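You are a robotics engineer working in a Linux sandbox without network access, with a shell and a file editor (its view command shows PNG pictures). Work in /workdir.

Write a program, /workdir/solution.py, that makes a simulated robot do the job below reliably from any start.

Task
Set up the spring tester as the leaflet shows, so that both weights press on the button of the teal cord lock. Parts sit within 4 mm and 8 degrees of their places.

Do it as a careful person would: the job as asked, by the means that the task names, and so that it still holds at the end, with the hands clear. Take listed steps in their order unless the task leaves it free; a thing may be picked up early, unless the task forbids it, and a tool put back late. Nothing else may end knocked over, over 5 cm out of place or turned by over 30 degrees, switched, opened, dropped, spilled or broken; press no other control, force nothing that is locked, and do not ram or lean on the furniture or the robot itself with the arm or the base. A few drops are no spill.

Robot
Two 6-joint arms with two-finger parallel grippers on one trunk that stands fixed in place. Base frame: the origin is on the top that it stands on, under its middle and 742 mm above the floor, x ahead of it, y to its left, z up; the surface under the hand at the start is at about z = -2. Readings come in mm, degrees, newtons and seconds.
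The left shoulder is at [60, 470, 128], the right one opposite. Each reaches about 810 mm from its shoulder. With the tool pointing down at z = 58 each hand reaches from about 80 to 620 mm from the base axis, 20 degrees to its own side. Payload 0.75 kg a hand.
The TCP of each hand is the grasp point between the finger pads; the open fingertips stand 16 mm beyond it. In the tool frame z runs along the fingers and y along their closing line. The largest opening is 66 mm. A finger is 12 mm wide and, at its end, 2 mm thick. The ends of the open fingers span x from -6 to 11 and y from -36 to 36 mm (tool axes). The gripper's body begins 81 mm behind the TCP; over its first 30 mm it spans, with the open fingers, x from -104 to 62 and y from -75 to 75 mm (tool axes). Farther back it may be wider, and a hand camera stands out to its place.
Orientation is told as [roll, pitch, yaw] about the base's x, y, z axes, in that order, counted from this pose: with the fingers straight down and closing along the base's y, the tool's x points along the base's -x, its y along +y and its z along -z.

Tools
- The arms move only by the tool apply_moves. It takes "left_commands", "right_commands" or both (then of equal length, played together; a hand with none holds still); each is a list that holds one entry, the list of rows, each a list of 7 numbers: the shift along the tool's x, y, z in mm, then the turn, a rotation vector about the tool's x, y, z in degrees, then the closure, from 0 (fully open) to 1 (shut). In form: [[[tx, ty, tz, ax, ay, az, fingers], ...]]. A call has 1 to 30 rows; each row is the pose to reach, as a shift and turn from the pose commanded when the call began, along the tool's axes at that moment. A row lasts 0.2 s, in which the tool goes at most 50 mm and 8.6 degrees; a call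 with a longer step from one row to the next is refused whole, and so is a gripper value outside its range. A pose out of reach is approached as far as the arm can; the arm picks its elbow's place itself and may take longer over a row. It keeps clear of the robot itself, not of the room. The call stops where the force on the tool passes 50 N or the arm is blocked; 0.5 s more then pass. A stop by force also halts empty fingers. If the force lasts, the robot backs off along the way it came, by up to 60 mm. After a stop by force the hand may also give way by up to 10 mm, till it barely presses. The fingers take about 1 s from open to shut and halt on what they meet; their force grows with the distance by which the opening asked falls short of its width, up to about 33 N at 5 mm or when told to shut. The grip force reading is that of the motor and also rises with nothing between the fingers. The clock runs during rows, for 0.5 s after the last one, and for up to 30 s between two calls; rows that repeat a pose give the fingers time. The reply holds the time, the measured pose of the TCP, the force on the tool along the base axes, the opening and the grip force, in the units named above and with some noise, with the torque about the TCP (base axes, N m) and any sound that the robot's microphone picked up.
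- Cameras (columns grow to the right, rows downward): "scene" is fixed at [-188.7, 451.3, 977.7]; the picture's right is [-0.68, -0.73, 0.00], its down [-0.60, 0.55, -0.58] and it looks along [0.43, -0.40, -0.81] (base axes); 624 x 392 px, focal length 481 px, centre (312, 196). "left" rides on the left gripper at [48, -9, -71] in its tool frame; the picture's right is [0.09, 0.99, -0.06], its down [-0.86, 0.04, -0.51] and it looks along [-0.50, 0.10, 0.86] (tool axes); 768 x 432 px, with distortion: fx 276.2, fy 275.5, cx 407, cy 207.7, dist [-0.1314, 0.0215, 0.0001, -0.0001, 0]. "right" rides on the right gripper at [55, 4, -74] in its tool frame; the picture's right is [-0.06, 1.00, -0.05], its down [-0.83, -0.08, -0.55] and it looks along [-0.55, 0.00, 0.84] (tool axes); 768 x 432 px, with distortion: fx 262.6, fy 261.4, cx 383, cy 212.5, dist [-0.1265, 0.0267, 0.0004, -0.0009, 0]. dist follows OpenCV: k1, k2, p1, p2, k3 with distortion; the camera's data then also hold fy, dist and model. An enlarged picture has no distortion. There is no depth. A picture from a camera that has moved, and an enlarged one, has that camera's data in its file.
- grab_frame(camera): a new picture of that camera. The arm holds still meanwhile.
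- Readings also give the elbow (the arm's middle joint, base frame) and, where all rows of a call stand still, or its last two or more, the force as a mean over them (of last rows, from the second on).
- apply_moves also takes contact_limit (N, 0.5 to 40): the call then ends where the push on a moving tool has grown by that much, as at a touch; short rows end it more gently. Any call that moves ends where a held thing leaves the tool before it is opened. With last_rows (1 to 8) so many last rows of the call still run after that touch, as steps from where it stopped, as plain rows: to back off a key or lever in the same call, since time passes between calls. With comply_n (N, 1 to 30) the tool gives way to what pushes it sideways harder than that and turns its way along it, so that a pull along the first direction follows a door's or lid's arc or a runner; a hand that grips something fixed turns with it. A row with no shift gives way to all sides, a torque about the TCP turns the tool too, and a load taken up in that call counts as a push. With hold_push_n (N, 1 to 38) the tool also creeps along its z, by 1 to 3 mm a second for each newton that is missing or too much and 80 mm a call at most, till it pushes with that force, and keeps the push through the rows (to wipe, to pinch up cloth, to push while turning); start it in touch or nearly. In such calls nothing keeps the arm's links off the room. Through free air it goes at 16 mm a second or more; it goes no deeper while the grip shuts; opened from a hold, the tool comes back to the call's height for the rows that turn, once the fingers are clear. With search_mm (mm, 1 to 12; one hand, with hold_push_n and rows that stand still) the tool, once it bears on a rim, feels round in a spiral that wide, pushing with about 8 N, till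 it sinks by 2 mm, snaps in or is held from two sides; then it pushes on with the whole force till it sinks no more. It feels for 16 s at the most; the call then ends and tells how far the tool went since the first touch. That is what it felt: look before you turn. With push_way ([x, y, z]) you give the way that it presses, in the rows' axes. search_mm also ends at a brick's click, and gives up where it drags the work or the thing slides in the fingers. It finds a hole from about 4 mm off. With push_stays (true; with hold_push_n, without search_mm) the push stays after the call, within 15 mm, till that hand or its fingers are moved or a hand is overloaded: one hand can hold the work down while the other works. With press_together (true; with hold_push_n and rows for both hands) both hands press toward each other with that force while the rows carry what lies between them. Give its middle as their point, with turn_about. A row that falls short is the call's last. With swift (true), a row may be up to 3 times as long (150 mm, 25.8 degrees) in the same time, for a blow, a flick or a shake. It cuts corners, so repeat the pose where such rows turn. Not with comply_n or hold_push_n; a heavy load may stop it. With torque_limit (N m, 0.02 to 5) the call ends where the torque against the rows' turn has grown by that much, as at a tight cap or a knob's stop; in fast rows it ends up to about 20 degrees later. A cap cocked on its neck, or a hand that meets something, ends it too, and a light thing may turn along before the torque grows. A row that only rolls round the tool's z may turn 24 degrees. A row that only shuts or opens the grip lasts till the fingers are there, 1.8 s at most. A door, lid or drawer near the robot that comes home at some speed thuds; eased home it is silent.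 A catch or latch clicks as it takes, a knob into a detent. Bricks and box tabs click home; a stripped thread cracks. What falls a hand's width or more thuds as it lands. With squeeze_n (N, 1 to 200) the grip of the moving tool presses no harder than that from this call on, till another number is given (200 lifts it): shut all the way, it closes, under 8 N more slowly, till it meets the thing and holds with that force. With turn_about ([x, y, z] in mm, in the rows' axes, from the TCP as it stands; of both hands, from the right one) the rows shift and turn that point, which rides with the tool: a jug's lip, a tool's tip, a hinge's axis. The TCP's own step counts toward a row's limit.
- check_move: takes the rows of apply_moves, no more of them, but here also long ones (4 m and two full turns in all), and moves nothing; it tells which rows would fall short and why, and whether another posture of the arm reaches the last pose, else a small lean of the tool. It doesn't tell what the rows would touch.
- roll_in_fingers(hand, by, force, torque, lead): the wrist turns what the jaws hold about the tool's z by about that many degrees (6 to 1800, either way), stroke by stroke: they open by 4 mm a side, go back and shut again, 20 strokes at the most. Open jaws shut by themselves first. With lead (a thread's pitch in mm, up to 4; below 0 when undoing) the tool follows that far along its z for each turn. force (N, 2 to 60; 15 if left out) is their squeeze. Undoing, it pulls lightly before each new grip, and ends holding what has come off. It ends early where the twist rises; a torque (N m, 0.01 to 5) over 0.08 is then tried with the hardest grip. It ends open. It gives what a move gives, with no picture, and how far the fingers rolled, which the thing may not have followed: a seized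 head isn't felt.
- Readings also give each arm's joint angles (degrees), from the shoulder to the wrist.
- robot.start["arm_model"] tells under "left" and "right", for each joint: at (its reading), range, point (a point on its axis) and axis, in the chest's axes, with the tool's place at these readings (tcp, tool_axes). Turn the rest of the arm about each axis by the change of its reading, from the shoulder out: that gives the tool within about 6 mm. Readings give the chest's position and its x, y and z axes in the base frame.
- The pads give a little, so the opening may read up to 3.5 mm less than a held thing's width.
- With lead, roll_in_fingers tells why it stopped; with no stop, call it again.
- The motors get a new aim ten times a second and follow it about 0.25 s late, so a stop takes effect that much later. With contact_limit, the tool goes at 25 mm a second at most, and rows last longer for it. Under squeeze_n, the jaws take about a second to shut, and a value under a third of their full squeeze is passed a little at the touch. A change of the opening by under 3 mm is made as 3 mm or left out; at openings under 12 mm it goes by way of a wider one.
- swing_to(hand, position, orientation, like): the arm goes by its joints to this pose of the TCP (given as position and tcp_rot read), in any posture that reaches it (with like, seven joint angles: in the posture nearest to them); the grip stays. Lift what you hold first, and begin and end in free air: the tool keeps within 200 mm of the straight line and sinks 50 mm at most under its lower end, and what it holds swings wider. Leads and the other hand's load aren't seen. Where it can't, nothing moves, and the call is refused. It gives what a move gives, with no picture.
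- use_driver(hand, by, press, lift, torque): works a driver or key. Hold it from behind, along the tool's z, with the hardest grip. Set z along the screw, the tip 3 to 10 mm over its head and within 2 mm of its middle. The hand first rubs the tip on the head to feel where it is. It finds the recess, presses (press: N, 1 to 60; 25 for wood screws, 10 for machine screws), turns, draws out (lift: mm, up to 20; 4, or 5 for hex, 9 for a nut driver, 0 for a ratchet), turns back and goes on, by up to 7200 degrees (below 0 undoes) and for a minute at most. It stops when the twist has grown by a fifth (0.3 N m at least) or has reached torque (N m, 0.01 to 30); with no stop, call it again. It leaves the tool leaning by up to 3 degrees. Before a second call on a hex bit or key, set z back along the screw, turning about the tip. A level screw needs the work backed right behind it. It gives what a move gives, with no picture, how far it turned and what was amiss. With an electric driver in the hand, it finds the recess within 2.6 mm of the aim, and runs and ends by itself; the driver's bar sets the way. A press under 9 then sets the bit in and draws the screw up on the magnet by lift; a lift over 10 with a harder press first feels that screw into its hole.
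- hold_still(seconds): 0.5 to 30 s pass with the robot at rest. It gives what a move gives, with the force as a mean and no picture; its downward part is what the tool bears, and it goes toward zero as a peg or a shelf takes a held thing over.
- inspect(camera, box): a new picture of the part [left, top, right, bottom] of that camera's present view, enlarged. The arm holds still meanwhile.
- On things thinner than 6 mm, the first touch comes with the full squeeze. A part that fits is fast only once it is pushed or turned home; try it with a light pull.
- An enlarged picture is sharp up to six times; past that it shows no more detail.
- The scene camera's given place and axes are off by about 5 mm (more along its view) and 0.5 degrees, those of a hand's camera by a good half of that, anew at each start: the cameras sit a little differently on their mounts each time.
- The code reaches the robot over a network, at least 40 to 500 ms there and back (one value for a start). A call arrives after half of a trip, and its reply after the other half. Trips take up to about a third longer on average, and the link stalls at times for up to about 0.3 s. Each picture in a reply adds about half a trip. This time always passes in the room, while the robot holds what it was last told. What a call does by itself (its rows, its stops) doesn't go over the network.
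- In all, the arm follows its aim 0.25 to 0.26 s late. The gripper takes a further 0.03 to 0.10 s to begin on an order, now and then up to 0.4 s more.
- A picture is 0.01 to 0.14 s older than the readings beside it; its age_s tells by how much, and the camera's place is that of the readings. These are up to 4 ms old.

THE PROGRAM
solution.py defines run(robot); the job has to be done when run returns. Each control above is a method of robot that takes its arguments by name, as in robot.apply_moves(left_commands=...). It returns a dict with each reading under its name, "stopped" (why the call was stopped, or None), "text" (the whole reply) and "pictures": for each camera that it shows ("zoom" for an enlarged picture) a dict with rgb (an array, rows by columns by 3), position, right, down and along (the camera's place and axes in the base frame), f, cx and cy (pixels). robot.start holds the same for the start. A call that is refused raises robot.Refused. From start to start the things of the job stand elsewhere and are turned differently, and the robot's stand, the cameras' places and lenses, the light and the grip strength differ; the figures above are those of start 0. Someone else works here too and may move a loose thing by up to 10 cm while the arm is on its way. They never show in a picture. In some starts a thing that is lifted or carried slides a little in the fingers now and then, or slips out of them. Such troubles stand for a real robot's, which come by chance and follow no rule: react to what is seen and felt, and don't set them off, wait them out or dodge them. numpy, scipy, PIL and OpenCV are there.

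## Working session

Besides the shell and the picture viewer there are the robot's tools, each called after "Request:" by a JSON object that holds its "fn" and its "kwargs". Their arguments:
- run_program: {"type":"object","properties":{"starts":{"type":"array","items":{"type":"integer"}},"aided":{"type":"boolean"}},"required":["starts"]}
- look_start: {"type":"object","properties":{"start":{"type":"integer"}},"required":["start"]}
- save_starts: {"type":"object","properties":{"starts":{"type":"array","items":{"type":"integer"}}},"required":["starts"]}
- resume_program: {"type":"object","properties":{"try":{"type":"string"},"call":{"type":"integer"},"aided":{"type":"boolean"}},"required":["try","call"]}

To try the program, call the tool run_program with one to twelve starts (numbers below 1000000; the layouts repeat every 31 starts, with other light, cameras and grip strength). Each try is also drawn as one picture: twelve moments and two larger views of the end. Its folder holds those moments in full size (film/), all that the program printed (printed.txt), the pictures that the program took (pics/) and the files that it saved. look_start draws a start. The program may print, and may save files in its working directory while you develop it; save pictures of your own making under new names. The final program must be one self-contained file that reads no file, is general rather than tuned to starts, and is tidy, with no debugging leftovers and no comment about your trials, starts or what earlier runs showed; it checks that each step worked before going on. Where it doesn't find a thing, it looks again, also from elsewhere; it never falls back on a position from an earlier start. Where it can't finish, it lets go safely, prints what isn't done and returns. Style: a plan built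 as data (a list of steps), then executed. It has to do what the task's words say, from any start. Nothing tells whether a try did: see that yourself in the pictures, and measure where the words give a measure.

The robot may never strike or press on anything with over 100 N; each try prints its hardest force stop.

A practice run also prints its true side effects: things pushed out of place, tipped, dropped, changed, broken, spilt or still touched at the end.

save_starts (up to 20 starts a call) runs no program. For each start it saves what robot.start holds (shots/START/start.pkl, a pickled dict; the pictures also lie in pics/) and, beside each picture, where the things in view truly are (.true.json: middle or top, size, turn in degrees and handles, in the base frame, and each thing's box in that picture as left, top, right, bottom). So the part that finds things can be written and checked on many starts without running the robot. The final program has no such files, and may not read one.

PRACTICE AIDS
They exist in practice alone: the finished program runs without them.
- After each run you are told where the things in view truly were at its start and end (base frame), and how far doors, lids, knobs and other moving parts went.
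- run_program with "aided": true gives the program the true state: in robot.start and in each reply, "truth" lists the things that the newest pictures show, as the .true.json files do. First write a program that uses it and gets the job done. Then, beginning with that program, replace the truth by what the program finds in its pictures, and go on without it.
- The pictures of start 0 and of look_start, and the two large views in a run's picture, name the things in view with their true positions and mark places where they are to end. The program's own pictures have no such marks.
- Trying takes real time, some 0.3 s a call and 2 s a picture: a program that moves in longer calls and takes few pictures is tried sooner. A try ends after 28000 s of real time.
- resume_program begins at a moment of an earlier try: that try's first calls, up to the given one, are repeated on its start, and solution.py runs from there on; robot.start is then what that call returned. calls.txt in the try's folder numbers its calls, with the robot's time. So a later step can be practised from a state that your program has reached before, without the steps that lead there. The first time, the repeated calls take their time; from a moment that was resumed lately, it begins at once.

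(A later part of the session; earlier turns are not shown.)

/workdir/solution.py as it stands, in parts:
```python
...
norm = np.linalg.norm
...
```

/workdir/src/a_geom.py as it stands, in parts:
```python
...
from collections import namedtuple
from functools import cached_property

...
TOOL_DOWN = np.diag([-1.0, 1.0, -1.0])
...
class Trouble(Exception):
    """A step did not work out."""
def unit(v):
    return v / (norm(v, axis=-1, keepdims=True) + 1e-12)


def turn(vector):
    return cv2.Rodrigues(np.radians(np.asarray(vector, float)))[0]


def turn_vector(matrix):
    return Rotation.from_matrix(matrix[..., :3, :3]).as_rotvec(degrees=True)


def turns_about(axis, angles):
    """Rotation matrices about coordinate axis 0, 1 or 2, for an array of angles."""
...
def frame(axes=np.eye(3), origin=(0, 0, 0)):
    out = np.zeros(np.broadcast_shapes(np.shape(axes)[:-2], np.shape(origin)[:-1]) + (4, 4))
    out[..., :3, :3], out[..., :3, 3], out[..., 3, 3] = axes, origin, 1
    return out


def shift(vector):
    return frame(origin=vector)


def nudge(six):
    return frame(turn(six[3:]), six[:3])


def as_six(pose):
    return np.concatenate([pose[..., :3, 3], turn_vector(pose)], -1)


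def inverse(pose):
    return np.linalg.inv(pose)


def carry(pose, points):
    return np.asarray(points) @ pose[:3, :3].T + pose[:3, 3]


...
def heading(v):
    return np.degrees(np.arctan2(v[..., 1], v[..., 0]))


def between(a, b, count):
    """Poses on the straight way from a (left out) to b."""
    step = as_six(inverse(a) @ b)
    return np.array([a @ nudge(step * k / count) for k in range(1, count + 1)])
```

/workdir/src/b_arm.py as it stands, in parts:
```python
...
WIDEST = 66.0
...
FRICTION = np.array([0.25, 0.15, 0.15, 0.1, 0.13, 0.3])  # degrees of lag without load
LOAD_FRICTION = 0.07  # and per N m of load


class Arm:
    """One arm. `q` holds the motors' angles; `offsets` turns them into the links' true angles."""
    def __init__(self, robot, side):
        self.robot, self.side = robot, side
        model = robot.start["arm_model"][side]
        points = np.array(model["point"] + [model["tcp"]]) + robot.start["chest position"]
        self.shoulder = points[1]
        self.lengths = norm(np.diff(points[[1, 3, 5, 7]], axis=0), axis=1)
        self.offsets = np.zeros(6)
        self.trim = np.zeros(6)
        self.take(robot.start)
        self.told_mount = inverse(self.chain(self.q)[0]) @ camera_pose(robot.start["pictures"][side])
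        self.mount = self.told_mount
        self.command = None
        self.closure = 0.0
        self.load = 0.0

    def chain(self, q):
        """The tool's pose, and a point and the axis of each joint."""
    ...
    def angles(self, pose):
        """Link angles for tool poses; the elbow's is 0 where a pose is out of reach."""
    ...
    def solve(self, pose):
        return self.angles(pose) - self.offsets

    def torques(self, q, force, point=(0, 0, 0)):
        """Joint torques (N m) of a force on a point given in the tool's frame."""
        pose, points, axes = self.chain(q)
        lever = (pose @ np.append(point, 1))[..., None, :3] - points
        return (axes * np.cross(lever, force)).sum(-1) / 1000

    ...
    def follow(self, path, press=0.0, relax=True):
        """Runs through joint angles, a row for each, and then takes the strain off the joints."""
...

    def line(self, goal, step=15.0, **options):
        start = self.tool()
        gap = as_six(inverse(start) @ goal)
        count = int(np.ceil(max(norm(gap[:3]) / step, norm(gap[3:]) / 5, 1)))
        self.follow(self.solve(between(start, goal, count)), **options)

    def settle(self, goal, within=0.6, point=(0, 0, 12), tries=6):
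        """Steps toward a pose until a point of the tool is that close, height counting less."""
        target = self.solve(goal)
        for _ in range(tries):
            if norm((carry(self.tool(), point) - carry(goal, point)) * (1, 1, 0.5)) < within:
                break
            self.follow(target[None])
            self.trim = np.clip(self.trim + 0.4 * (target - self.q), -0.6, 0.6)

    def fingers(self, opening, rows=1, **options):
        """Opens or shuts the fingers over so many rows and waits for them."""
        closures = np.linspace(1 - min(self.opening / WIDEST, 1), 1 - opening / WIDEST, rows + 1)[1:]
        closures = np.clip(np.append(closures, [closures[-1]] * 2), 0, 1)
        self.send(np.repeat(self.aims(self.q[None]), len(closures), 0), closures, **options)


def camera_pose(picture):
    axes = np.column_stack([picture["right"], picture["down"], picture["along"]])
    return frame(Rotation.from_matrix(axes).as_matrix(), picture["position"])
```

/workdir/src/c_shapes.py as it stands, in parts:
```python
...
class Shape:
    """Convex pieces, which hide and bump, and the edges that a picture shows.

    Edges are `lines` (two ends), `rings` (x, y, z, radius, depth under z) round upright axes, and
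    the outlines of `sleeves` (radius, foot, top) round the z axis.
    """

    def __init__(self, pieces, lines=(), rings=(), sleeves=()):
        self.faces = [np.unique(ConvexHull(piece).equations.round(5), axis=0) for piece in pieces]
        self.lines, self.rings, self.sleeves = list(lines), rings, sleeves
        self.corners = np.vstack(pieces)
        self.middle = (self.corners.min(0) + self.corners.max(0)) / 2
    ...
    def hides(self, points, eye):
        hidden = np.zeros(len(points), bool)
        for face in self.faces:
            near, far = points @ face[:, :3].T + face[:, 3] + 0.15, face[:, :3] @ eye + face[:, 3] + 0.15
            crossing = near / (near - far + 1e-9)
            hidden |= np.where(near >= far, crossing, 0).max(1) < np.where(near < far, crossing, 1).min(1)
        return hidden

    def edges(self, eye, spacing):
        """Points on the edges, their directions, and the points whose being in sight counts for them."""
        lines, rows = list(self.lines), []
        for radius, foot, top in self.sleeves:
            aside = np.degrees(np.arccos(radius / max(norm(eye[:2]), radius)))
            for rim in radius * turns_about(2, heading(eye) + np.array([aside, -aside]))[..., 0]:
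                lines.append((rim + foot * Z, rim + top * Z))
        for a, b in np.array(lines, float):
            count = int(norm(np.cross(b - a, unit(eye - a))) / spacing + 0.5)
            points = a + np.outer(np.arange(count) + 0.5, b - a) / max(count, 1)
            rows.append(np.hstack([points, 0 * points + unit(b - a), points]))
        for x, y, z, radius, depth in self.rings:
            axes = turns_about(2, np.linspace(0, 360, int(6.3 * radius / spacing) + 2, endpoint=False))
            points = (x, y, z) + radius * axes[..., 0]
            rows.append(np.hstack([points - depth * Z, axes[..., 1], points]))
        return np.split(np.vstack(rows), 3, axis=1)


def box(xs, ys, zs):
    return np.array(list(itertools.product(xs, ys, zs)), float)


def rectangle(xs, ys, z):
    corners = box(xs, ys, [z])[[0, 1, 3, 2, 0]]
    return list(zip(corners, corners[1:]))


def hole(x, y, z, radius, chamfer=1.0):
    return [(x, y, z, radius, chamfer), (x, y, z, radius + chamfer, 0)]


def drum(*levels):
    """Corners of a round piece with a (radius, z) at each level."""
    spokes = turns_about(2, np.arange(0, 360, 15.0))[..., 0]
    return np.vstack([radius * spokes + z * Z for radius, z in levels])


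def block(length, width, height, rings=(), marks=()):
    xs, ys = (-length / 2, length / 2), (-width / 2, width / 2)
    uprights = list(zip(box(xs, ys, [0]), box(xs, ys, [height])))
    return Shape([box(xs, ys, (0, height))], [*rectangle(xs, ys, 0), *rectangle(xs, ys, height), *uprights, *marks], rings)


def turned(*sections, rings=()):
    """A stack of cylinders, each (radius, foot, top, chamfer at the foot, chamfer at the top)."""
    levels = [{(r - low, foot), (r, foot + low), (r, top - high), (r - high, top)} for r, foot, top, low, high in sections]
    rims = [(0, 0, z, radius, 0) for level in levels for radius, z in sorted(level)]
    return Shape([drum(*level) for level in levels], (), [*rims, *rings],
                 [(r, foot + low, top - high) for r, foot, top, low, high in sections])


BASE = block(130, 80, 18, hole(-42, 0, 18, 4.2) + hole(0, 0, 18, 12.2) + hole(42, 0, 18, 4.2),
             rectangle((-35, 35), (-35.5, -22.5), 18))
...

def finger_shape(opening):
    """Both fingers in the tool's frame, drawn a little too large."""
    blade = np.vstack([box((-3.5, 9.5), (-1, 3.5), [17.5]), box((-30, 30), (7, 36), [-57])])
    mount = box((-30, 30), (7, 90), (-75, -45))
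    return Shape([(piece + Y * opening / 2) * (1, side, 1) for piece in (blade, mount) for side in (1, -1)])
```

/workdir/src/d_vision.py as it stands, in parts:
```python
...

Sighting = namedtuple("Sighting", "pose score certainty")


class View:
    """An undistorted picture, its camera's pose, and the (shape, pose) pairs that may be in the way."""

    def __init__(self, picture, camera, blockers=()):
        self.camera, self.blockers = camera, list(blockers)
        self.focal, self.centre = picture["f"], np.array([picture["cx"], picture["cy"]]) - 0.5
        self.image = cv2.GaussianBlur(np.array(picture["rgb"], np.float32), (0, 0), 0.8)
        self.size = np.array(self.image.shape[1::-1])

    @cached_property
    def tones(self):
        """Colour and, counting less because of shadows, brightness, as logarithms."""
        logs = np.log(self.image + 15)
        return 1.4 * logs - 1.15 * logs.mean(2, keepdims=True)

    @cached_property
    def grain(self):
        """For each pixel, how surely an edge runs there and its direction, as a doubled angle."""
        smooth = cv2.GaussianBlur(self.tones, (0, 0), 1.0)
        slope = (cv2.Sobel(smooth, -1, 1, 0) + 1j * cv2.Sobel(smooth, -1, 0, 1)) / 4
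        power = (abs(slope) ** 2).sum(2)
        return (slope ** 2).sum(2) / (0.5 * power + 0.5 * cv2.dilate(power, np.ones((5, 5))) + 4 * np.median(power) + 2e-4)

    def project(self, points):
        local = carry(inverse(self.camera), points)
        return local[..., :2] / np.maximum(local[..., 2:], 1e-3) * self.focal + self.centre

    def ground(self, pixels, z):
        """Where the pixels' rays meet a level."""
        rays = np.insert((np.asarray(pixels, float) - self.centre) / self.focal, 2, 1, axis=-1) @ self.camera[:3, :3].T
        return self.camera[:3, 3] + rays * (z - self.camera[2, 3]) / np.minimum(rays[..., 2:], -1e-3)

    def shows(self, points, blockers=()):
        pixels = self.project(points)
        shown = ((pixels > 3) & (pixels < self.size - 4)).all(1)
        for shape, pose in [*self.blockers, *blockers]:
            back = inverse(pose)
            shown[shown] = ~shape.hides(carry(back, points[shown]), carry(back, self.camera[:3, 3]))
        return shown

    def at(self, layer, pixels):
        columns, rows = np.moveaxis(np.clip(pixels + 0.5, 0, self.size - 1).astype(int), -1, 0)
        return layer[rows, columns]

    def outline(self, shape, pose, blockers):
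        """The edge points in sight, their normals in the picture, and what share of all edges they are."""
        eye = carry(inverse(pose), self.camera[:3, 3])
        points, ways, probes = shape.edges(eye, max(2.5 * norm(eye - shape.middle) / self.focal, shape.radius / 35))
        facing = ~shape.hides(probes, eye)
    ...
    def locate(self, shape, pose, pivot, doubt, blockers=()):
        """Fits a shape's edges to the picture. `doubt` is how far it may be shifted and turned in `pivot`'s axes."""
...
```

View /workdir/v/a.png

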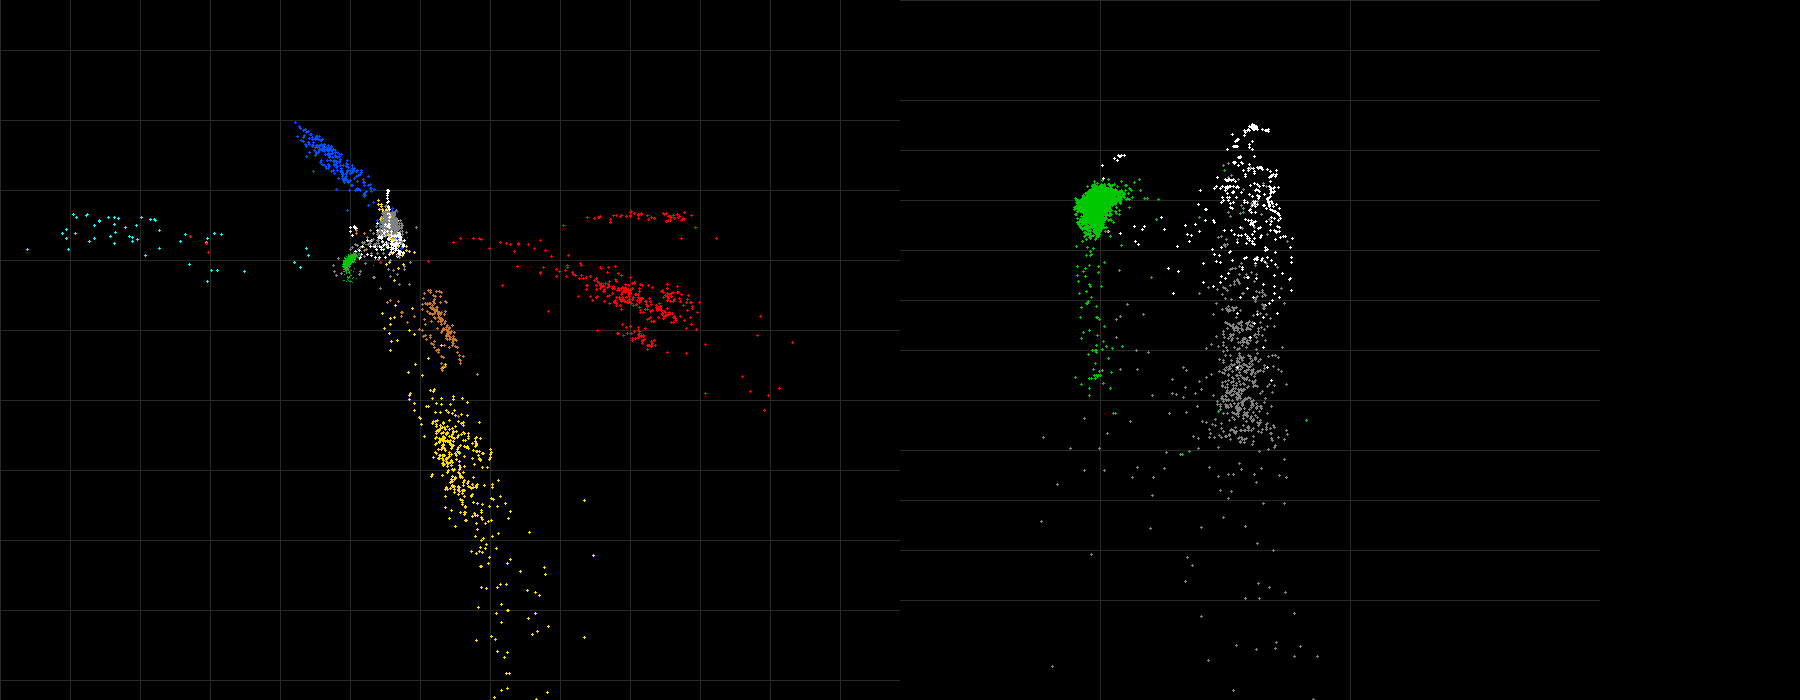

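```bash
cd /workdir && python3 - <<'E'
s=open('src/c_shapes.py').read()
a=s.index("BASE = block")
s=s[:a]+'''def finger_shape(opening):
    """Both fingers in the tool's frame, drawn a little too large."""
    blade = np.vstack([box((-3.5, 9.5), (-1, 3.5), [17.5]), box((-30, 30), (7, 36), [-57])])
    mount = box((-30, 30), (7, 90), (-75, -45))
    return Shape([(piece + Y * opening / 2) * (1, side, 1) for piece in (blade, mount) for side in (1, -1)])


def hand_balls(opening):
    """Balls (x, y, z, radius) that fill the hand, in the tool's frame."""
    balls = [(50, 0, -82, 17), (35, 0, -92, 16), (-12, 0, -120, 38), (-60, 0, -115, 30), (-95, 0, -116, 36),
             (0, 0, -165, 40), (0, 0, -200, 42), *[(*place, 19) for place in box((-5, 16), range(-65, 66, 26), [-86])]]
    for depth, across, side in box((1, 4, 8, 14, 22, 33, 47, 63, 80), (-1, 0, 1), (-1, 1)):
        radius = 0.75 + 0.17 * depth
        balls.append((3 - 0.04 * depth + across * (4.2 + 0.14 * depth),
                      side * (opening / 2 + 0.11 * depth + radius), 16 - depth, radius))
    return np.array(balls)


HAND = Shape([box((-120, 65), (-80, 80), (-240, 20))])
TRUNK = Shape([drum((56, -10), (56, 65), (40, 125)) - 5 * X,
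               np.vstack([drum((32, 100)) - 5 * X, box((-250, -70), (-60, 60), [750])]),
               *[box((-155, 182), (y - 102, y + 102), (-10, 22)) for y in (-470, 470)],
               *[np.vstack([box((-140, 135), (y - 75, y + 75), (0, 80)), box((20, 100), (y - 60, y + 60), [160])])
                 for y in (-470, 470)]])
LEAFLET = Shape([np.vstack([box((0, 193), (-215, 215), (-10, 3)), box([135], (-215, 215), [268])])])
FENCE = Shape([np.vstack([box((-200, 600), [-680], (-200, 900)), box((-200, 180), [565], (-200, 900)),
                          box([600], [485], (-200, 900))])])  # the arms keep inside it, off the walls


# ---------------------------------------------------------------- the things of the job

ANY_SPIN = frame(turns_about(2, np.arange(0, 360, 15.0)))
END_FOR_END = frame(turn(180 * Y), 59 * Z)


@dataclass(eq=False)
class Kind:
    name: str
    shape: Shape
    colour: object  # a test on a pixel's redness, blueness and lightness, each against the table's
    area: tuple  # least and most square mm of that colour
    rests: tuple = ()  # turns from upright to the other ways in which it can lie
    grips: tuple = ()  # where the fingertips pinch it (shift and turn), each with its width there
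    spins: tuple = tuple(ANY_SPIN)  # moves that leave it looking the same
    weight: float = 0.4

    def lying(self, rest, yaw, place):
        """Its pose when it lies that way with its middle over a place."""
        pose = frame(turn(yaw * Z) @ turn(rest)) @ shift(-self.shape.middle)
        return shift(place - carry(pose, self.shape.corners)[:, 2].min() * Z) @ pose


BASE = Kind("base", block(130, 80, 18, hole(-42, 18, 4.2, 1) + hole(0, 18, 12.2, 1) + hole(42, 18, 4.2, 1),
                          rectangle((-35, 35), (-35.5, -22.5), 18)),
            lambda red, blue, light: (blue > 0.15) & (blue - red > 0.17) & (blue + red > 0), (2500, 16000))
RACK = Kind("rack", block(124, 100, 22),
            lambda red, blue, light: (red - blue > 0.28) & (abs(red - 0.35) < 0.2), (6000, 19000))
BRIDGE = Kind("bridge", block(108, 22, 14, hole(-42, 14, 4.3, 0.6) + hole(0, 14, 4.2, 0.6) + hole(42, 14, 4.3, 0.6)),
              lambda red, blue, light: (red > 0.45) & (red + blue > 0.3), (900, 5000), (90 * X,),
              tuple(((x, 0, 7, 0, 0, 0), 22) for x in (0, -20, 20)) + (((0, 0, 7, 90, 0, 0), 14),), tuple(ANY_SPIN[::12]))
WEIGHT = Kind("weight", turned((22, 0, 18, 0, 0), rings=hole(0, 18, 6, 0.8)),
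              lambda red, blue, light: is_grey(red, blue) & (light < -0.35), (600, 3200), (90 * Y,),
              (((0, 0, 9.5, 0, 0, 0), 44),), weight=2.0)
ROD = Kind("push rod", turned((4, 0, 36.3, 1, 0), (22, 36.3, 41, 0, 0), (5.5, 41, 91, 0, 1.8)),
           lambda red, blue, light: is_grey(red, blue) & (light > -0.65), (250, 3200), (109 * Y, 63 * Y),
           (((0, 0, 74, 0, 0, 0), 11), ((0, 0, 62, 0, 0, 0), 11)))
NEST = Kind("nest", turned((12, 0, 16, 1, 0.5), rings=hole(0, 16, 5.7, 1.3)),
            lambda red, blue, light: (red > 0.08) & (red + blue < -0.08), (120, 1100), (90 * Y, 180 * Y),
            (((0, 0, 11, 0, 0, 0), 24),))
POST = Kind("post", turned((4, 0, 9.5, 1.2, 0), (7, 9.5, 49.5, 0, 0), (4, 49.5, 59, 0, 1.2)),
            lambda red, blue, light: is_grey(red, blue), (120, 1200), (90 * Y,),
            (((0, 0, 38, 0, 0, 0), 14), ((0, 0, 43, 0, 0, 0), 14)), (*ANY_SPIN, *END_FOR_END @ ANY_SPIN))
LOCK = Kind("cord lock", turned((5.45, 0, 15.7, 0, 0), (3.4, 15.7, 21, 0, 0), (5.25, 21, 24, 0, 0)),
            lambda red, blue, light: (red < -0.17) & (red + blue < -0.08), (40, 650), (90 * Y, 180 * Y),
            (((0, 0, 13.3, 0, 0, 0), 11), ((0, 0, 7, 0, 0, 0), 11)), weight=0.0)
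RACK_HOLES = box((-42, 42), (-25, 25), [13])


def is_grey(red, blue):
    return (abs(red - 0.15) < 0.09) & (abs(blue - 0.11) < 0.13)


class Thing:
    def __init__(self, kind):
        self.kind, self.shape = kind, kind.shape
        self.pose = None  # where it was last seen
        self.score = 0.0  # how surely; 0 while it is missing
        self.seat = None  # its pose on the base, once it is fitted

    def middle(self):
        return carry(self.pose, self.shape.middle)


'''
s=s.replace('''def hole(x, y, z, radius, chamfer=1.0):
    return [(x, y, z, radius, chamfer), (x, y, z, radius + chamfer, 0)]''','''def hole(x, z, radius, chamfer):
    return [(x, z, radius, chamfer), (x, z, radius + chamfer, 0)]''')
s=s.replace("(x, y, z, radius, depth under z)","(x, z, radius, depth under z)").replace("for x, y, z, radius, depth in","for x, z, radius, depth in").replace("points = (x, y, z) + radius","points = (x, 0, z) + radius").replace("[(0, 0, z, radius, 0) for","[(0, z, radius, 0) for")
s=s.replace('''        hidden = np.zeros(len(points), bool)
        for face in self.faces:
            near, far = points @ face[:, :3].T + face[:, 3] + 0.15, face[:, :3] @ eye + face[:, 3] + 0.15
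            crossing = near / (near - far + 1e-9)
            hidden |= np''','''        hidden = np.zeros(len(points), bool)
        close = norm(np.cross(unit(points - eye), self.middle - eye), axis=1) < self.radius
        for face in self.faces:
            near, far = points[close] @ face[:, :3].T + face[:, 3] + 0.15, face[:, :3] @ eye + face[:, 3] + 0.15
            crossing = near / (near - far + 1e-9)
            hidden[close] |= np''')
open('src/c_shapes.py','w').write(s)
E
python3 - <<'E'
import pickle
s=pickle.load(open('/workdir/shots/1/start.pkl','rb'))
print({k:(v if k!='rgb' else v.shape) for k,v in s['pictures']['left'].items()})
print(s['arm_model']['left']['range'])
import numpy as np
for n in range(20):
    s=pickle.load(open(f'/workdir/shots/{n}/start.pkl','rb'))
    print(n,[(s['pictures'][c]['rgb'].shape[:2],round(s['pictures'][c]['f']),np.round(s['pictures'][c].get('dist',[0,0])[:2],2).tolist()) for c in('left','right')])
E
```

```text
{'position': array([250. , 323.2, 339.8]), 'right': array([-0.1239,  0.9918, -0.031 ]), 'down': array([0.7893, 0.1174, 0.6027]), 'along': array([ 0.6013,  0.0501, -0.7974]), 'f': 220.7, 'cx': 389.0, 'cy': 218.1, 'fy': 220.4, 'dist': array([-0.0632,  0.0165, -0.0001, -0.0017,  0.    ]), 'model': 'radial', 'age_s': 0.035, 'rgb': (432, 768, 3)}
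[[-175.0, 175.0], [-104.0, 70.0], [0.0, 0.0], [2.0, 178.0], [-175.0, 175.0], [-105.0, 126.0], [-175.0, 175.0]]
0 [((432, 768), 276, [-0.13, 0.02]), ((432, 768), 263, [-0.13, 0.03])]
1 [((432, 768), 221, [-0.06, 0.02]), ((432, 768), 299, [-0.11, 0.01])]
2 [((432, 768), 247, [-0.1, 0.04]), ((432, 768), 316, [-0.12, 0.01])]
3 [((432, 768), 234, [-0.1, 0.03]), ((432, 768), 237, [-0.09, 0.03])]
4 [((432, 768), 262, [-0.11, 0.01]), ((432, 768), 251, [-0.11, 0.04])]
5 [((432, 768), 249, [-0.07, 0.03]), ((432, 768), 257, [-0.08, 0.04])]
6 [((432, 768), 250, [-0.12, 0.04]), ((432, 768), 315, [-0.12, 0.01])]
7 [((432, 768), 242, [-0.11, 0.03]), ((432, 768), 283, [-0.1, 0.01])]
8 [((432, 768), 291, [-0.13, 0.03]), ((432, 768), 240, [-0.11, 0.03])]
9 [((432, 768), 235, [-0.12, 0.03]), ((432, 768), 239, [-0.13, 0.03])]
10 [((432, 768), 282, [-0.09, 0.02]), ((432, 768), 239, [-0.08, 0.03])]
11 [((432, 768), 254, [-0.08, 0.01]), ((432, 768), 247, [-0.11, 0.04])]
12 [((432, 768), 241, [-0.06, 0.03]), ((432, 768), 260, [-0.13, 0.04])]
13 [((432, 768), 402, [-0.13, 0.01]), ((432, 768), 243, [-0.11, 0.02])]
14 [((432, 768), 293, [-0.07, 0.01]), ((432, 768), 218, [-0.08, 0.02])]
15 [((432, 768), 279, [-0.13, 0.02]), ((432, 768), 227, [-0.07, 0.02])]
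16 [((432, 768), 238, [-0.07, 0.02]), ((432, 768), 260, [-0.11, 0.03])]
17 [((432, 768), 236, [-0.07, 0.03]), ((432, 768), 233, [-0.09, 0.01])]
18 [((432, 768), 274, [-0.11, 0.03]), ((432, 768), 250, [-0.09, 0.04])]
19 [((432, 768), 254, [-0.11, 0.02]), ((432, 768), 270, [-0.1, 0.01])]
```

```bash
cd /workdir && python3 - <<'E'
import re
s=open('src/a_geom.py').read()
s=s.replace("from functools","from dataclasses import dataclass\nfrom functools")
s=s.replace('''def between(''','''def box(xs, ys, zs):
    return np.stack(np.meshgrid(xs, ys, zs, indexing="ij"), -1).reshape(-1, 3).astype(float)


def between(''')
open('src/a_geom.py','w').write(s)

s=open('src/c_shapes.py').read()
s=s.replace('''def box(xs, ys, zs):
    return np.array(list(itertools.product(xs, ys, zs)), float)


''','')
s=s.replace("    area: tuple  # least and most square mm of that colour\n    rests: tuple = ()  # turns from upright to the other ways in which it can lie\n","    size: float  # scale of its patch of colour\n    rests: tuple = (UPRIGHT,)  # turns to the ways in which it can lie, the likeliest first\n")
s=s.replace("ANY_SPIN = ","UPRIGHT = 0 * Z\nANY_SPIN = ",1)
for a,b in [("(2500, 16000)","36"),("(6000, 19000)","40"),("(900, 5000), (90 * X,)","16, (UPRIGHT, 90 * X)"),("(600, 3200), (90 * Y,)","13, (UPRIGHT, 90 * Y)"),("(250, 3200), (109","12, (UPRIGHT, 109"),("(120, 1100), (90","8, (UPRIGHT, 90"),("(120, 1200), (90 * Y,)","7, (UPRIGHT, 90 * Y)"),("(40, 650), (90 * Y, 180","6, (90 * Y, UPRIGHT, 180")]:
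    assert a in s,a;s=s.replace(a,b)
open('src/c_shapes.py','w').write(s)

s=open('src/b_arm.py').read()
s=s.replace('''        self.told_mount = inverse(self.chain(self.q)[0]) @ camera_pose(robot.start["pictures"][side])
''','''        self.lens = robot.start["pictures"][side]
        self.told_mount = inverse(self.chain(self.q)[0]) @ camera_pose(self.lens)
''')
s=s.replace('''LOAD_FRICTION = 0.07  # and per N m of load
''','''LOAD_FRICTION = 0.07  # and per N m of load
LOWEST, HIGHEST = np.array([[-130, -125, 14, -150, 14, -168], [130, -11, 150, 150, 122, 168]])
''')
s=s.replace('''    def torques(self''','''    def body(self, q, hand):
        """Centres and radii of balls that fill the arm, and of the `hand` balls that ride with the tool."""
        pose, points, axes = self.chain(q + self.offsets)
        upper, fore = points[:, 2:3] - self.shoulder, points[:, 3:4] - points[:, 2:3]
        spine = 0.96 * upper - 0.19 * np.cross(axes[:, 1:2], upper)  # the upper arm is cranked
        centres = [self.shoulder + spine * np.c_[[0.5, 0.75, 1]], points[:, 2:3] + fore * np.c_[np.linspace(0, 1, 6)],
                   hand[:, :3] @ np.swapaxes(pose[:, :3, :3], 1, 2) + pose[:, None, :3, 3]]
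        return np.concatenate(centres, 1), np.concatenate([[30] * 3, [38] * 6, hand[:, 3]])

    def raised(self, q, height, inward=0.0):
        """A posture like q, with the tool at least that high and drawn toward the shoulder."""
        pose = self.tool(q)
        pose[2, 3] = max(pose[2, 3], height)
        wrist = pose[:3, 3] - self.lengths[2] * pose[:3, 2] - self.shoulder
        excess = norm(wrist[:2]) - np.sqrt(max(595 ** 2 - wrist[2] ** 2, 1))
        pose[:2, 3] -= unit(wrist[:2]) * max(inward, excess)
        return np.clip(self.solve(pose), LOWEST, HIGHEST)

    def window(self, points=None):
        """The box in the camera's picture that holds the points, or the whole picture."""
        size = np.array(np.shape(self.lens["rgb"])[1::-1])
        if points is None:
            return [0, 0, *size.tolist()]
        local = carry(inverse(self.tool() @ self.mount), points)
        flat = np.clip(local[:, :2] / np.maximum(local[:, 2:], 1), -2, 2)
        square, (k1, k2) = (flat ** 2).sum(1, keepdims=True), self.lens.get("dist", (0, 0))[:2]
        pixels = np.clip(flat * (1 + k1 * square + k2 * square ** 2) * self.lens["f"] + (self.lens["cx"], self.lens["cy"]), 0, size)
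        extent = size * max(*np.ptp(pixels, axis=0) / size, 1 / 6)
        corner = np.clip((pixels.min(0) + pixels.max(0) - extent) / 2, 0, size - extent)
        return np.concatenate([corner, corner + extent]).astype(int).tolist()

    def torques(self''')
s=s.replace('''    def line(self''','''    def glide(self, way):
        """Runs along closely spaced postures, starting and ending gently."""
        poses = self.tool(way)
        steps = as_six(inverse(poses[:-1]) @ poses[1:])
        effort = np.cumsum([0, *np.max([norm(steps[:, :3], axis=1) / 24, norm(steps[:, 3:], axis=1) / 4.5,
                                        abs(np.diff(way, axis=0)).max(1) / 6], 0)])
        marks = effort[-1] * (1 - np.cos(np.linspace(0, np.pi, int(effort[-1]) + 3)[1:])) / 2
        self.follow(np.column_stack([np.interp(marks, effort, joint) for joint in way.T]))

    def line(self''')
s=s.replace('''    def settle(self, goal, within=0.6, point=(0, 0, 12), tries=6):
        """Steps toward a pose until a point of the tool is that close, height counting less."""''','''    def settle(self, goal, within=0.6, points=((0, 0, 14),), tries=6):
        """Steps toward a pose until some points of the tool are that close, height counting less."""''')
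s=s.replace("if norm((carry(self.tool(), point) - carry(goal, point)) * (1, 1, 0.5)) < within:","if norm((carry(self.tool(), points) - carry(goal, points)) * (1, 1, 0.5), axis=1).max() < within:")
open('src/b_arm.py','w').write(s)

s=open('src/d_vision.py').read()
s=s.replace('''Sighting = namedtuple("Sighting", "pose score certainty")
''','''Sighting = namedtuple("Sighting", "pose score certainty")
CELL = 3.0
MAP = box(np.arange(-30, 720, CELL), np.arange(-750, 600, CELL), [0]).reshape(250, 450, 3)


def blurred(layer, mm):
    return cv2.GaussianBlur(layer.astype(np.float32), (0, 0), mm / CELL)
''')
a=s.index("    def ground(");b=s.index("    def shows(")
s=s[:a]+s[b:]
s=s.replace('''    def project(self''','''    @cached_property
    def tints(self):
        """Each pixel's redness, blueness and lightness against the table, which is the commonest green."""
        logs = np.log(self.image + 6)
        tints = np.dstack([logs[..., 0] - logs[..., 1], logs[..., 2] - logs[..., 1], logs[..., 1]])
        greens = tints[(tints[..., 0] < -0.05) & (tints[..., 0] + tints[..., 1] < -0.15) & (tints[..., 2] > 4.2)]
        if len(greens) < 2000:
            raise Trouble("the table is not in the picture")
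        for tolerance in (0.12, 0.06):
            middle = np.median(greens, 0)
            greens = greens[norm((greens - middle)[:, :2], axis=1) < tolerance]
        return tints - (*np.median(greens[:, :2], 0), np.percentile(greens[:, 2], 70))

    def from_above(self, z):
        """The tints on the map's cells at a height, and which cells the picture covers steeply enough."""
        pixels, rays = self.project(MAP + z * Z), MAP + z * Z - self.camera[:3, 3]
        covered = ((pixels > 0) & (pixels < self.size - 1)).all(2) & (unit(rays)[..., 2] < -0.55)
        return np.moveaxis(self.at(self.tints, pixels), 2, 0), covered

    def patches(self, kind, z):
        """The middle and the heading of each patch on the table that has a kind's colour and size."""
        tints, covered = self.from_above(z)
        mask = kind.colour(*tints) & covered
        merit = blurred(mask, kind.size) - blurred(mask, 1.6 * kind.size)
        peaks = (merit > 0.13) & (merit == cv2.dilate(merit, np.ones((int(kind.size) | 1,) * 2)))
        peaks &= blurred(is_table(*tints[:2]) & covered, kind.size + 20) > 0.06
        for peak in MAP[peaks][np.argsort(-merit[peaks])]:
            cells = MAP[mask][norm(MAP[mask] - peak, axis=1) < 1.3 * kind.shape.radius]
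            middle, (length, width), yaw = cv2.minAreaRect(cells[:, :2].astype(np.float32))
            yield np.append(middle, 0) if kind.shape.lines else peak, yaw + 90 * (width > length)

    def project(self''')
open('src/d_vision.py','w').write(s)
s=open('src/c_shapes.py').read()
s=s.replace('''class Thing:''','''def is_table(red, blue):
    return (abs(red) < 0.075) & (blue < 0.07) & (blue > -0.16)


class Thing:''')
open('src/c_shapes.py','w').write(s)
E
cat > src/e_world.py <<'E'
# ---------------------------------------------------------------- what is where, and how to get there

PINCH = np.array([3.0, 0, 14.5])  # the gripping point between the fingertips
SPARE = 10.0  # how much wider than a thing the fingers open
Move = namedtuple("Move", "cost arm tool width goal")


def leaning(tilts):
    """Tool poses that point down and lean, with the camera's side low for positive tilts."""
    return frame(turns_about(1, -np.asarray(tilts, float)) @ TOOL_DOWN)


HOLDS = leaning(np.arange(-135, 136, 7.5)) @ shift(-PINCH)


class World:
    def __init__(self, arms):
        self.arms = arms
        self.things = [Thing(kind) for kind in (BASE, RACK, BRIDGE, WEIGHT, WEIGHT, ROD, NEST, POST, POST, LOCK)]
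        self.base, self.rack = self.things[:2]
        self.table = 0.0
        self.seen, self.bare = np.zeros((2, *MAP.shape[:2]), bool)
        # Until the table has been looked over, tall things may stand anywhere and leaflets all along the back.
        self.room, self.clutter_height = np.zeros(MAP.shape[:2]), 100.0
        self.leaflets = [shift((380, y, 0)) for y in (-420, 0, 420)]

    def solids(self, *but):
        return [(TRUNK, np.eye(4))] + [(thing.shape, thing.pose) for thing in self.things if thing.score and thing not in but]

    def note(self, thing, sighting):
        thing.pose, thing.score = sighting.pose, sighting.score
        if thing is self.base:
            for fitted in self.things:
                if fitted.seat is not None:
                    fitted.pose = thing.pose @ fitted.seat

    def top_at(self, place, kind):
        """The height of what a thing would lie on at a place: the table, or a larger flat thing."""
        return self.table + max([0] + [
            thing.shape.height for thing in self.things
            if thing.score and thing.shape.lines and thing.kind.size > kind.size + 5 and thing.seat is None
            and thing.shape.gap(carry(inverse(thing.pose), (*place[:2], self.table + 7))) < 0])

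    def map_table(self, view):
        tints, covered = view.from_above(self.table)
        covered[covered] = view.shows(MAP[covered] + self.table * Z, self.solids())
        self.seen |= covered
        self.bare |= covered & (blurred(is_table(*tints[:2]), 3) > 0.7)

    def map_obstacles(self):
        """Finds the two leaflets by their front feet; whatever else covers the table counts as clutter."""
        bare, covered = self.bare.astype(np.float32), (self.seen & ~self.bare).astype(np.float32)
        around = box(*[np.arange(-95, 96) * CELL] * 2, [0]).reshape(191, 191, 3)
        yaws, merits = np.arange(-40, 41, 2.0), []
        for yaw in yaws:
            depth, side, _ = np.moveaxis(around @ turn(yaw * Z), 2, 0)
            front, foot, under = (((abs(side) < 210) & (depth > a) & (depth < b)).astype(np.float32)
                                  for a, b in ((-15, 0), (0, 15), (6, 180)))
            merits.append(np.minimum(cv2.filter2D(bare, -1, front), cv2.filter2D(covered, -1, foot))
                          - cv2.filter2D(bare, -1, foot + 0.3 * under) - 0.5 * cv2.filter2D(covered, -1, front))
        merits = np.array(merits) * (abs(MAP[..., 0] - 430) < 150)
        self.leaflets = []
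        while len(self.leaflets) < 2 and merits.max() > 60:
            best, row, column = np.unravel_index(merits.argmax(), merits.shape)
            self.leaflets.append(frame(turn(yaws[best] * Z), MAP[row, column] + self.table * Z))
            merits *= abs(MAP[..., 1] - MAP[row, column, 1]) > 390
        clutter = (blurred(covered, 5) > 0.7) | (blurred(self.seen, 40) < 0.05)
        for shape, pose in self.solids():
            for z in (5, 38):
                clutter &= shape.gap(carry(inverse(pose), MAP + (self.table + z) * Z)) > 14
        self.room, self.clutter_height = CELL * cv2.distanceTransform(np.uint8(~clutter), cv2.DIST_L2, 5), 42.0

    def gaps(self, arm, q, hand, *but):
        """How far the arm stays from each obstacle (rows) in each posture (columns)."""
        centres, radii = arm.body(q, hand)
        cells = np.clip((centres[..., :2] - MAP[0, 0, :2]) / CELL + 0.5, 0, np.array(MAP.shape[:2]) - 1).astype(int)
        height = centres[..., 2] - self.table
        gaps = [height + 3, -FENCE.gap(centres), np.maximum(self.room[cells[..., 0], cells[..., 1]] - 4, height - self.clutter_height)]
        for shape, pose in (*self.solids(*but), *[(LEAFLET, pose) for pose in self.leaflets],
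                            *[(HAND, other.tool()) for other in self.arms if other is not arm]):
            local = carry(inverse(pose), centres)
            gap = norm(local - shape.middle, axis=-1) - shape.radius
            close = gap < radii + 30
            gap[close] = shape.gap(local[close])
            gaps.append(gap)
        return (np.array(gaps) - radii).min(-1)

    def strain(self, arm, tools, hand, *but, margin=12.0):
        """How awkward and how cramped tool poses are; infinite for those that can't be taken."""
        q = arm.solve(tools)
        slack = np.minimum(q - LOWEST, HIGHEST - q)
        possible = (slack > 0).all(-1) & (tools[..., 2, 2] < -0.1)
        q, slack, tools = q[possible], slack[possible], tools[possible]
        gaps = self.gaps(arm, q, hand, *but)
        cramped = np.where(gaps < -2, np.inf, np.maximum(1 - gaps / margin, 0) ** 2 + 2 * np.maximum(1 - 6 * gaps / margin, 0) ** 2)
        awkward = (np.maximum(1 - slack / 20, 0) ** 2).sum(1) + (q[:, 3] / 150) ** 2 + (q[:, 5] / 220) ** 2
        cost = np.full(possible.shape, np.inf)
        cost[possible] = cramped.sum(0) + awkward + 2 * (tools[:, 2, 0] + 0.2) ** 2 + 10 * tools[:, 2, 1] ** 2
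        return cost

    def vantages(self, arm, points, distance, hand, *but):
        """Tool poses from which the camera looks at one of the points past the fingertips, and their costs."""
        ahead = arm.mount[:3, 3] + distance * unit(np.array([-0.27, 0, 1]))
        tools = (shift(np.reshape(points, (-1, 1, 1, 3))) @ ANY_SPIN[::2, None] @ leaning([-30, -10, 10, 30])
                 @ shift(-ahead)).reshape(-1, 4, 4)
        costs = self.strain(arm, tools, hand, *but, margin=40.0)
        if not (costs < 4).any():
            raise Trouble(f"the {arm.side} hand has no room to look from")
        return tools[costs < 4], costs[costs < 4]

    def route(self, arm, goal, hand, *but):
        """Closely spaced postures that lead to a tool pose clear of everything."""
        start, end = arm.q, arm.solve(goal)
        wanted = np.minimum(self.gaps(arm, np.array([start, end]), hand, *but).min(1) - 1, 20)
        lowest = min(arm.tool()[2, 3], goal[2, 3])
        if norm((goal - arm.tool())[:2, 3]) > 50 or abs(end - start).max() > 30:
            lowest = self.table + 110 + hand[:, 2].max()
        best = (-np.inf, None)
        for rise, inward in sorted(itertools.product((0, 40, 90, 140, 190), (0, 60, 130, 200, -61)), key=norm):
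            first, last = arm.raised(start, lowest + rise), arm.raised(end, lowest + rise)
            corners = [start, first, arm.raised((first + last) / 2, lowest + rise, inward), last, end]
            way = np.vstack([np.linspace(a, b, 30) for a, b in zip(corners, corners[1:])])
            gaps = self.gaps(arm, way, hand, *but).min(1)
            if (gaps >= wanted).all():
                return way
            best = max(best, ((gaps - np.minimum(wanted - 2, 4)).min(), way), key=lambda option: option[0])
        if best[0] < 0:
            raise Trouble(f"the {arm.side} arm has no clear way")
        return best[1]

    def access(self, arm, tools, width, thing, rise):
        """The cost of coming down onto tool poses from that much higher."""
        hand = hand_balls(width + SPARE)
        costs = self.strain(arm, tools, hand, thing)
        for up in (rise / 2, rise):
            possible = np.isfinite(costs)
            costs[possible] = np.maximum(costs[possible], self.strain(arm, shift(up * Z) @ tools[possible], hand, thing))
        return costs

    def holds(self, thing, pose, rise=30.0, travel=0.0):
        """For each arm, grip and tilt: the best tool pose for holding a thing at a pose, and its cost."""
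        shape = (len(self.arms), len(thing.kind.grips), len(HOLDS))
        tools, costs = np.zeros((*shape, 4, 4)), np.zeros(shape)
        for (i, arm), (j, (grip, width)) in itertools.product(enumerate(self.arms), enumerate(thing.kind.grips)):
            options = pose @ np.array(thing.kind.spins)[:, None] @ nudge(grip) @ HOLDS
            cost = self.access(arm, options, width, thing, rise) + 0.2 * j + travel * abs(arm.solve(options) - arm.q).sum(-1)
            tools[i, j], costs[i, j] = options[cost.argmin(0), range(len(HOLDS))], cost.min(0)
        return tools, costs

    def free_poses(self, thing):
        """Ways to lay a thing down on clear stretches of the table."""
        places = MAP[::6, ::6].reshape(-1, 3) + self.table * Z
        room = np.min([(self.room * self.bare)[::6, ::6].ravel()]
                      + [shape.gap(carry(inverse(pose), places + z * Z)) for shape, pose in self.solids(thing) for z in (5, 38)], 0)
        merit = np.where(room > thing.shape.radius + 8, np.minimum(room, 80) - 0.15 * norm(places - (230, 0, 0), axis=1), -np.inf)
        for _ in range(7):
            if np.isfinite(merit.max()):
                place = places[merit.argmax()]
                merit[norm(places - place, axis=1) < 70] = -np.inf
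                for rest in thing.kind.rests:
                    stands = abs(turn(rest)[2, 2]) > 0.99 and not thing.shape.lines
                    for yaw in range(0, 360, 360 if stands else 45):
                        yield thing.kind.lying(rest, yaw, place)

    def plan(self, thing, goal, rise):
        """The best way to take a thing to its goal, or else to a place on the table that leads on to it."""
        tools, taking = self.holds(thing, thing.pose, travel=0.002)
        placing = self.holds(thing, goal, rise)[1]

        def best(costs, pose):
            arm, grip, tilt = np.unravel_index(costs.argmin(), costs.shape)
            return Move(costs.min(), self.arms[arm], tools[arm, grip, tilt], thing.kind.grips[grip][1], pose)

        moves = [best(taking + placing, None)]
        if moves[0].cost > 9:
            for pose in self.free_poses(thing):
                there = self.holds(thing, pose)[1]
                onward = min((there + placing).min(), 40 - 10 * pose[2, 2])
                moves.append(best(taking + there + onward, pose))
        move = min(moves, key=lambda move: move.cost)
        if not np.isfinite(move.cost):
            raise Trouble(f"no hand can get at the {thing.kind.name}")
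        return move


E
cat > src/f_job.py <<'E'
# ---------------------------------------------------------------- the job

# How far a thing may be from where it is expected: three shifts and three turns.
UNCALIBRATED = (12, 12, 12, 3, 3, 6)
SPOTTED = (6, 6, 4, 1, 1, 8)
KNOWN = (3, 3, 3, 0.6, 0.6, 3)
JUST_SEEN = (1, 1, 0.5, 0.1, 0.1, 0.5)
SEATED = (1.5, 1.5, 3, 2, 2, 2)
IN_FINGERS = (2.5, 0.7, 2.5, 1, 4, 1)
# How far an arm may be from its readings: six joint angles, then the camera's shifts and turns.
ARM_DOUBT = np.array([1.5, 0.5, 0.5, 4, 1.5, 1.7, 2.5, 2.5, 2.5, 0.25, 0.25, 0.25])
SURE = 0.4  # the least score of a true sighting


def score_of(sighting):
    return sighting.score


class Job:
    def __init__(self, robot):
        self.robot = robot
        self.arms = [Arm(robot, "left"), Arm(robot, "right")]
        self.world = World(self.arms)
        self.arm = self.arms[0]  # the one at work; the other waits at its side
        self.held, self.grip, self.width = None, None, 0.0  # the thing in the fingers, its pose in the tool, its width

    # ---- moving

    def hand(self):
        """Balls that fill the working hand and what it holds."""
        if self.held is None:
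            return hand_balls(self.arm.opening)
        points = carry(self.grip, self.held.shape.edges(100 * X, 12)[0])
        return np.vstack([hand_balls(self.width), np.insert(points, 3, 3.0, axis=1)])

    def go(self, tool):
        self.arm.glide(self.world.route(self.arm, tool, self.hand(), self.held))
        if norm((self.arm.tool() - tool)[:3, 3]) > 15:
            raise Trouble(f"the {self.arm.side} arm fell short of its goal")

    def rise(self, height):
        start = self.arm.tool()
        self.arm.follow(np.array([self.arm.raised(self.arm.q, start[2, 3] + up)
                                  for up in height * np.linspace(0, 1, int(height / 6) + 3)[1:] ** 1.5]))

    def park(self):
        self.go(frame(TOOL_DOWN, (320, 0.9 * self.arm.shoulder[1], 330)))

    def use(self, arm):
        if arm is not self.arm:
            self.park()
            self.arm = arm

    def park_both(self):
        for arm in sorted(self.arms, key=lambda arm: -arm.tool()[2, 3]):
            self.arm = arm
            self.park()

    # ---- looking

    def look(self, shape=None, pose=None, margin=12):
        """A picture from the working hand: enlarged round a shape, or whole."""
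        arm, points = self.arm, None
        if shape is not None:
            points = (carry(pose, shape.corners)[:, None] + box(*[(-margin, margin)] * 2, [0])).reshape(-1, 3)
        picture = self.robot.inspect(camera=arm.side, box=arm.window(points))["pictures"]["zoom"]
        arm.q = arm.angles(camera_pose(picture) @ inverse(arm.told_mount))
        if self.held:
            self.held.pose = arm.tool() @ self.grip
        return View(picture, arm.tool() @ arm.mount, [(finger_shape(arm.opening), arm.tool())])

    def sight(self, thing, doubt):
        """Measures a thing where it is expected, and tells whether it is there."""
        sighting = self.look(thing.shape, thing.pose).locate(
            thing.shape, thing.pose, shift(thing.middle()), doubt, self.world.solids(thing))
        if sighting.score > SURE:
            self.world.note(thing, sighting)
        return sighting.score > SURE

    def suspects(self, view, kind):
        """For each place in a whole picture where a thing of a kind may be, the poses that it may have there."""
        world = self.world
        if kind is POST and world.rack.score:
            for pose in world.rack.pose @ shift(RACK_HOLES):
                if view.shows(carry(pose, [20 * Z, 60 * Z])).all():
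                    yield [(pose, 1.0)]
        usual = carry(kind.lying(kind.rests[0], 0, 0 * Z), kind.shape.middle)[2]
        for place, yaw in itertools.islice(view.patches(kind, world.table + min(1.6 * usual, 41)), 4):
            lift = world.top_at(place, kind) - world.table
            place = place + world.table * Z + lift * (view.camera[:3, 3] - place) / view.camera[2, 3]
            yield [(kind.lying(rest, yaw + more, place), 0.82 if number else 1.0) for number, rest in enumerate(kind.rests)
                   for more in ((0, 180) if kind is BASE or abs(turn(rest)[0, 2]) > 0.1 else (0, 90) if kind is RACK else (0,))]

    def examine(self, kind, guesses, doubt):
        """The best fit among the guesses at one place, in an enlarged picture."""
        view = self.look(kind.shape, guesses[0][0], 20)
        others = self.world.solids(*[thing for thing in self.world.things if thing.kind is kind and thing.seat is None])
        sightings = []
        for pose, likelihood in guesses:
            for _ in range(2):
                sighting = view.locate(kind.shape, pose, shift(carry(pose, kind.shape.middle)), doubt, others)
                pose = sighting.pose
            sightings.append(sighting._replace(score=sighting.score * likelihood))
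        return max(sightings, key=score_of)

    def scan(self, view):
        """Looks in a whole picture for the things that are missing."""
        world = self.world
        for kind in dict.fromkeys(thing.kind for thing in world.things if not thing.score):
            sightings = []
            for guesses in self.suspects(view, kind):
                place = carry(guesses[0][0], kind.shape.middle)
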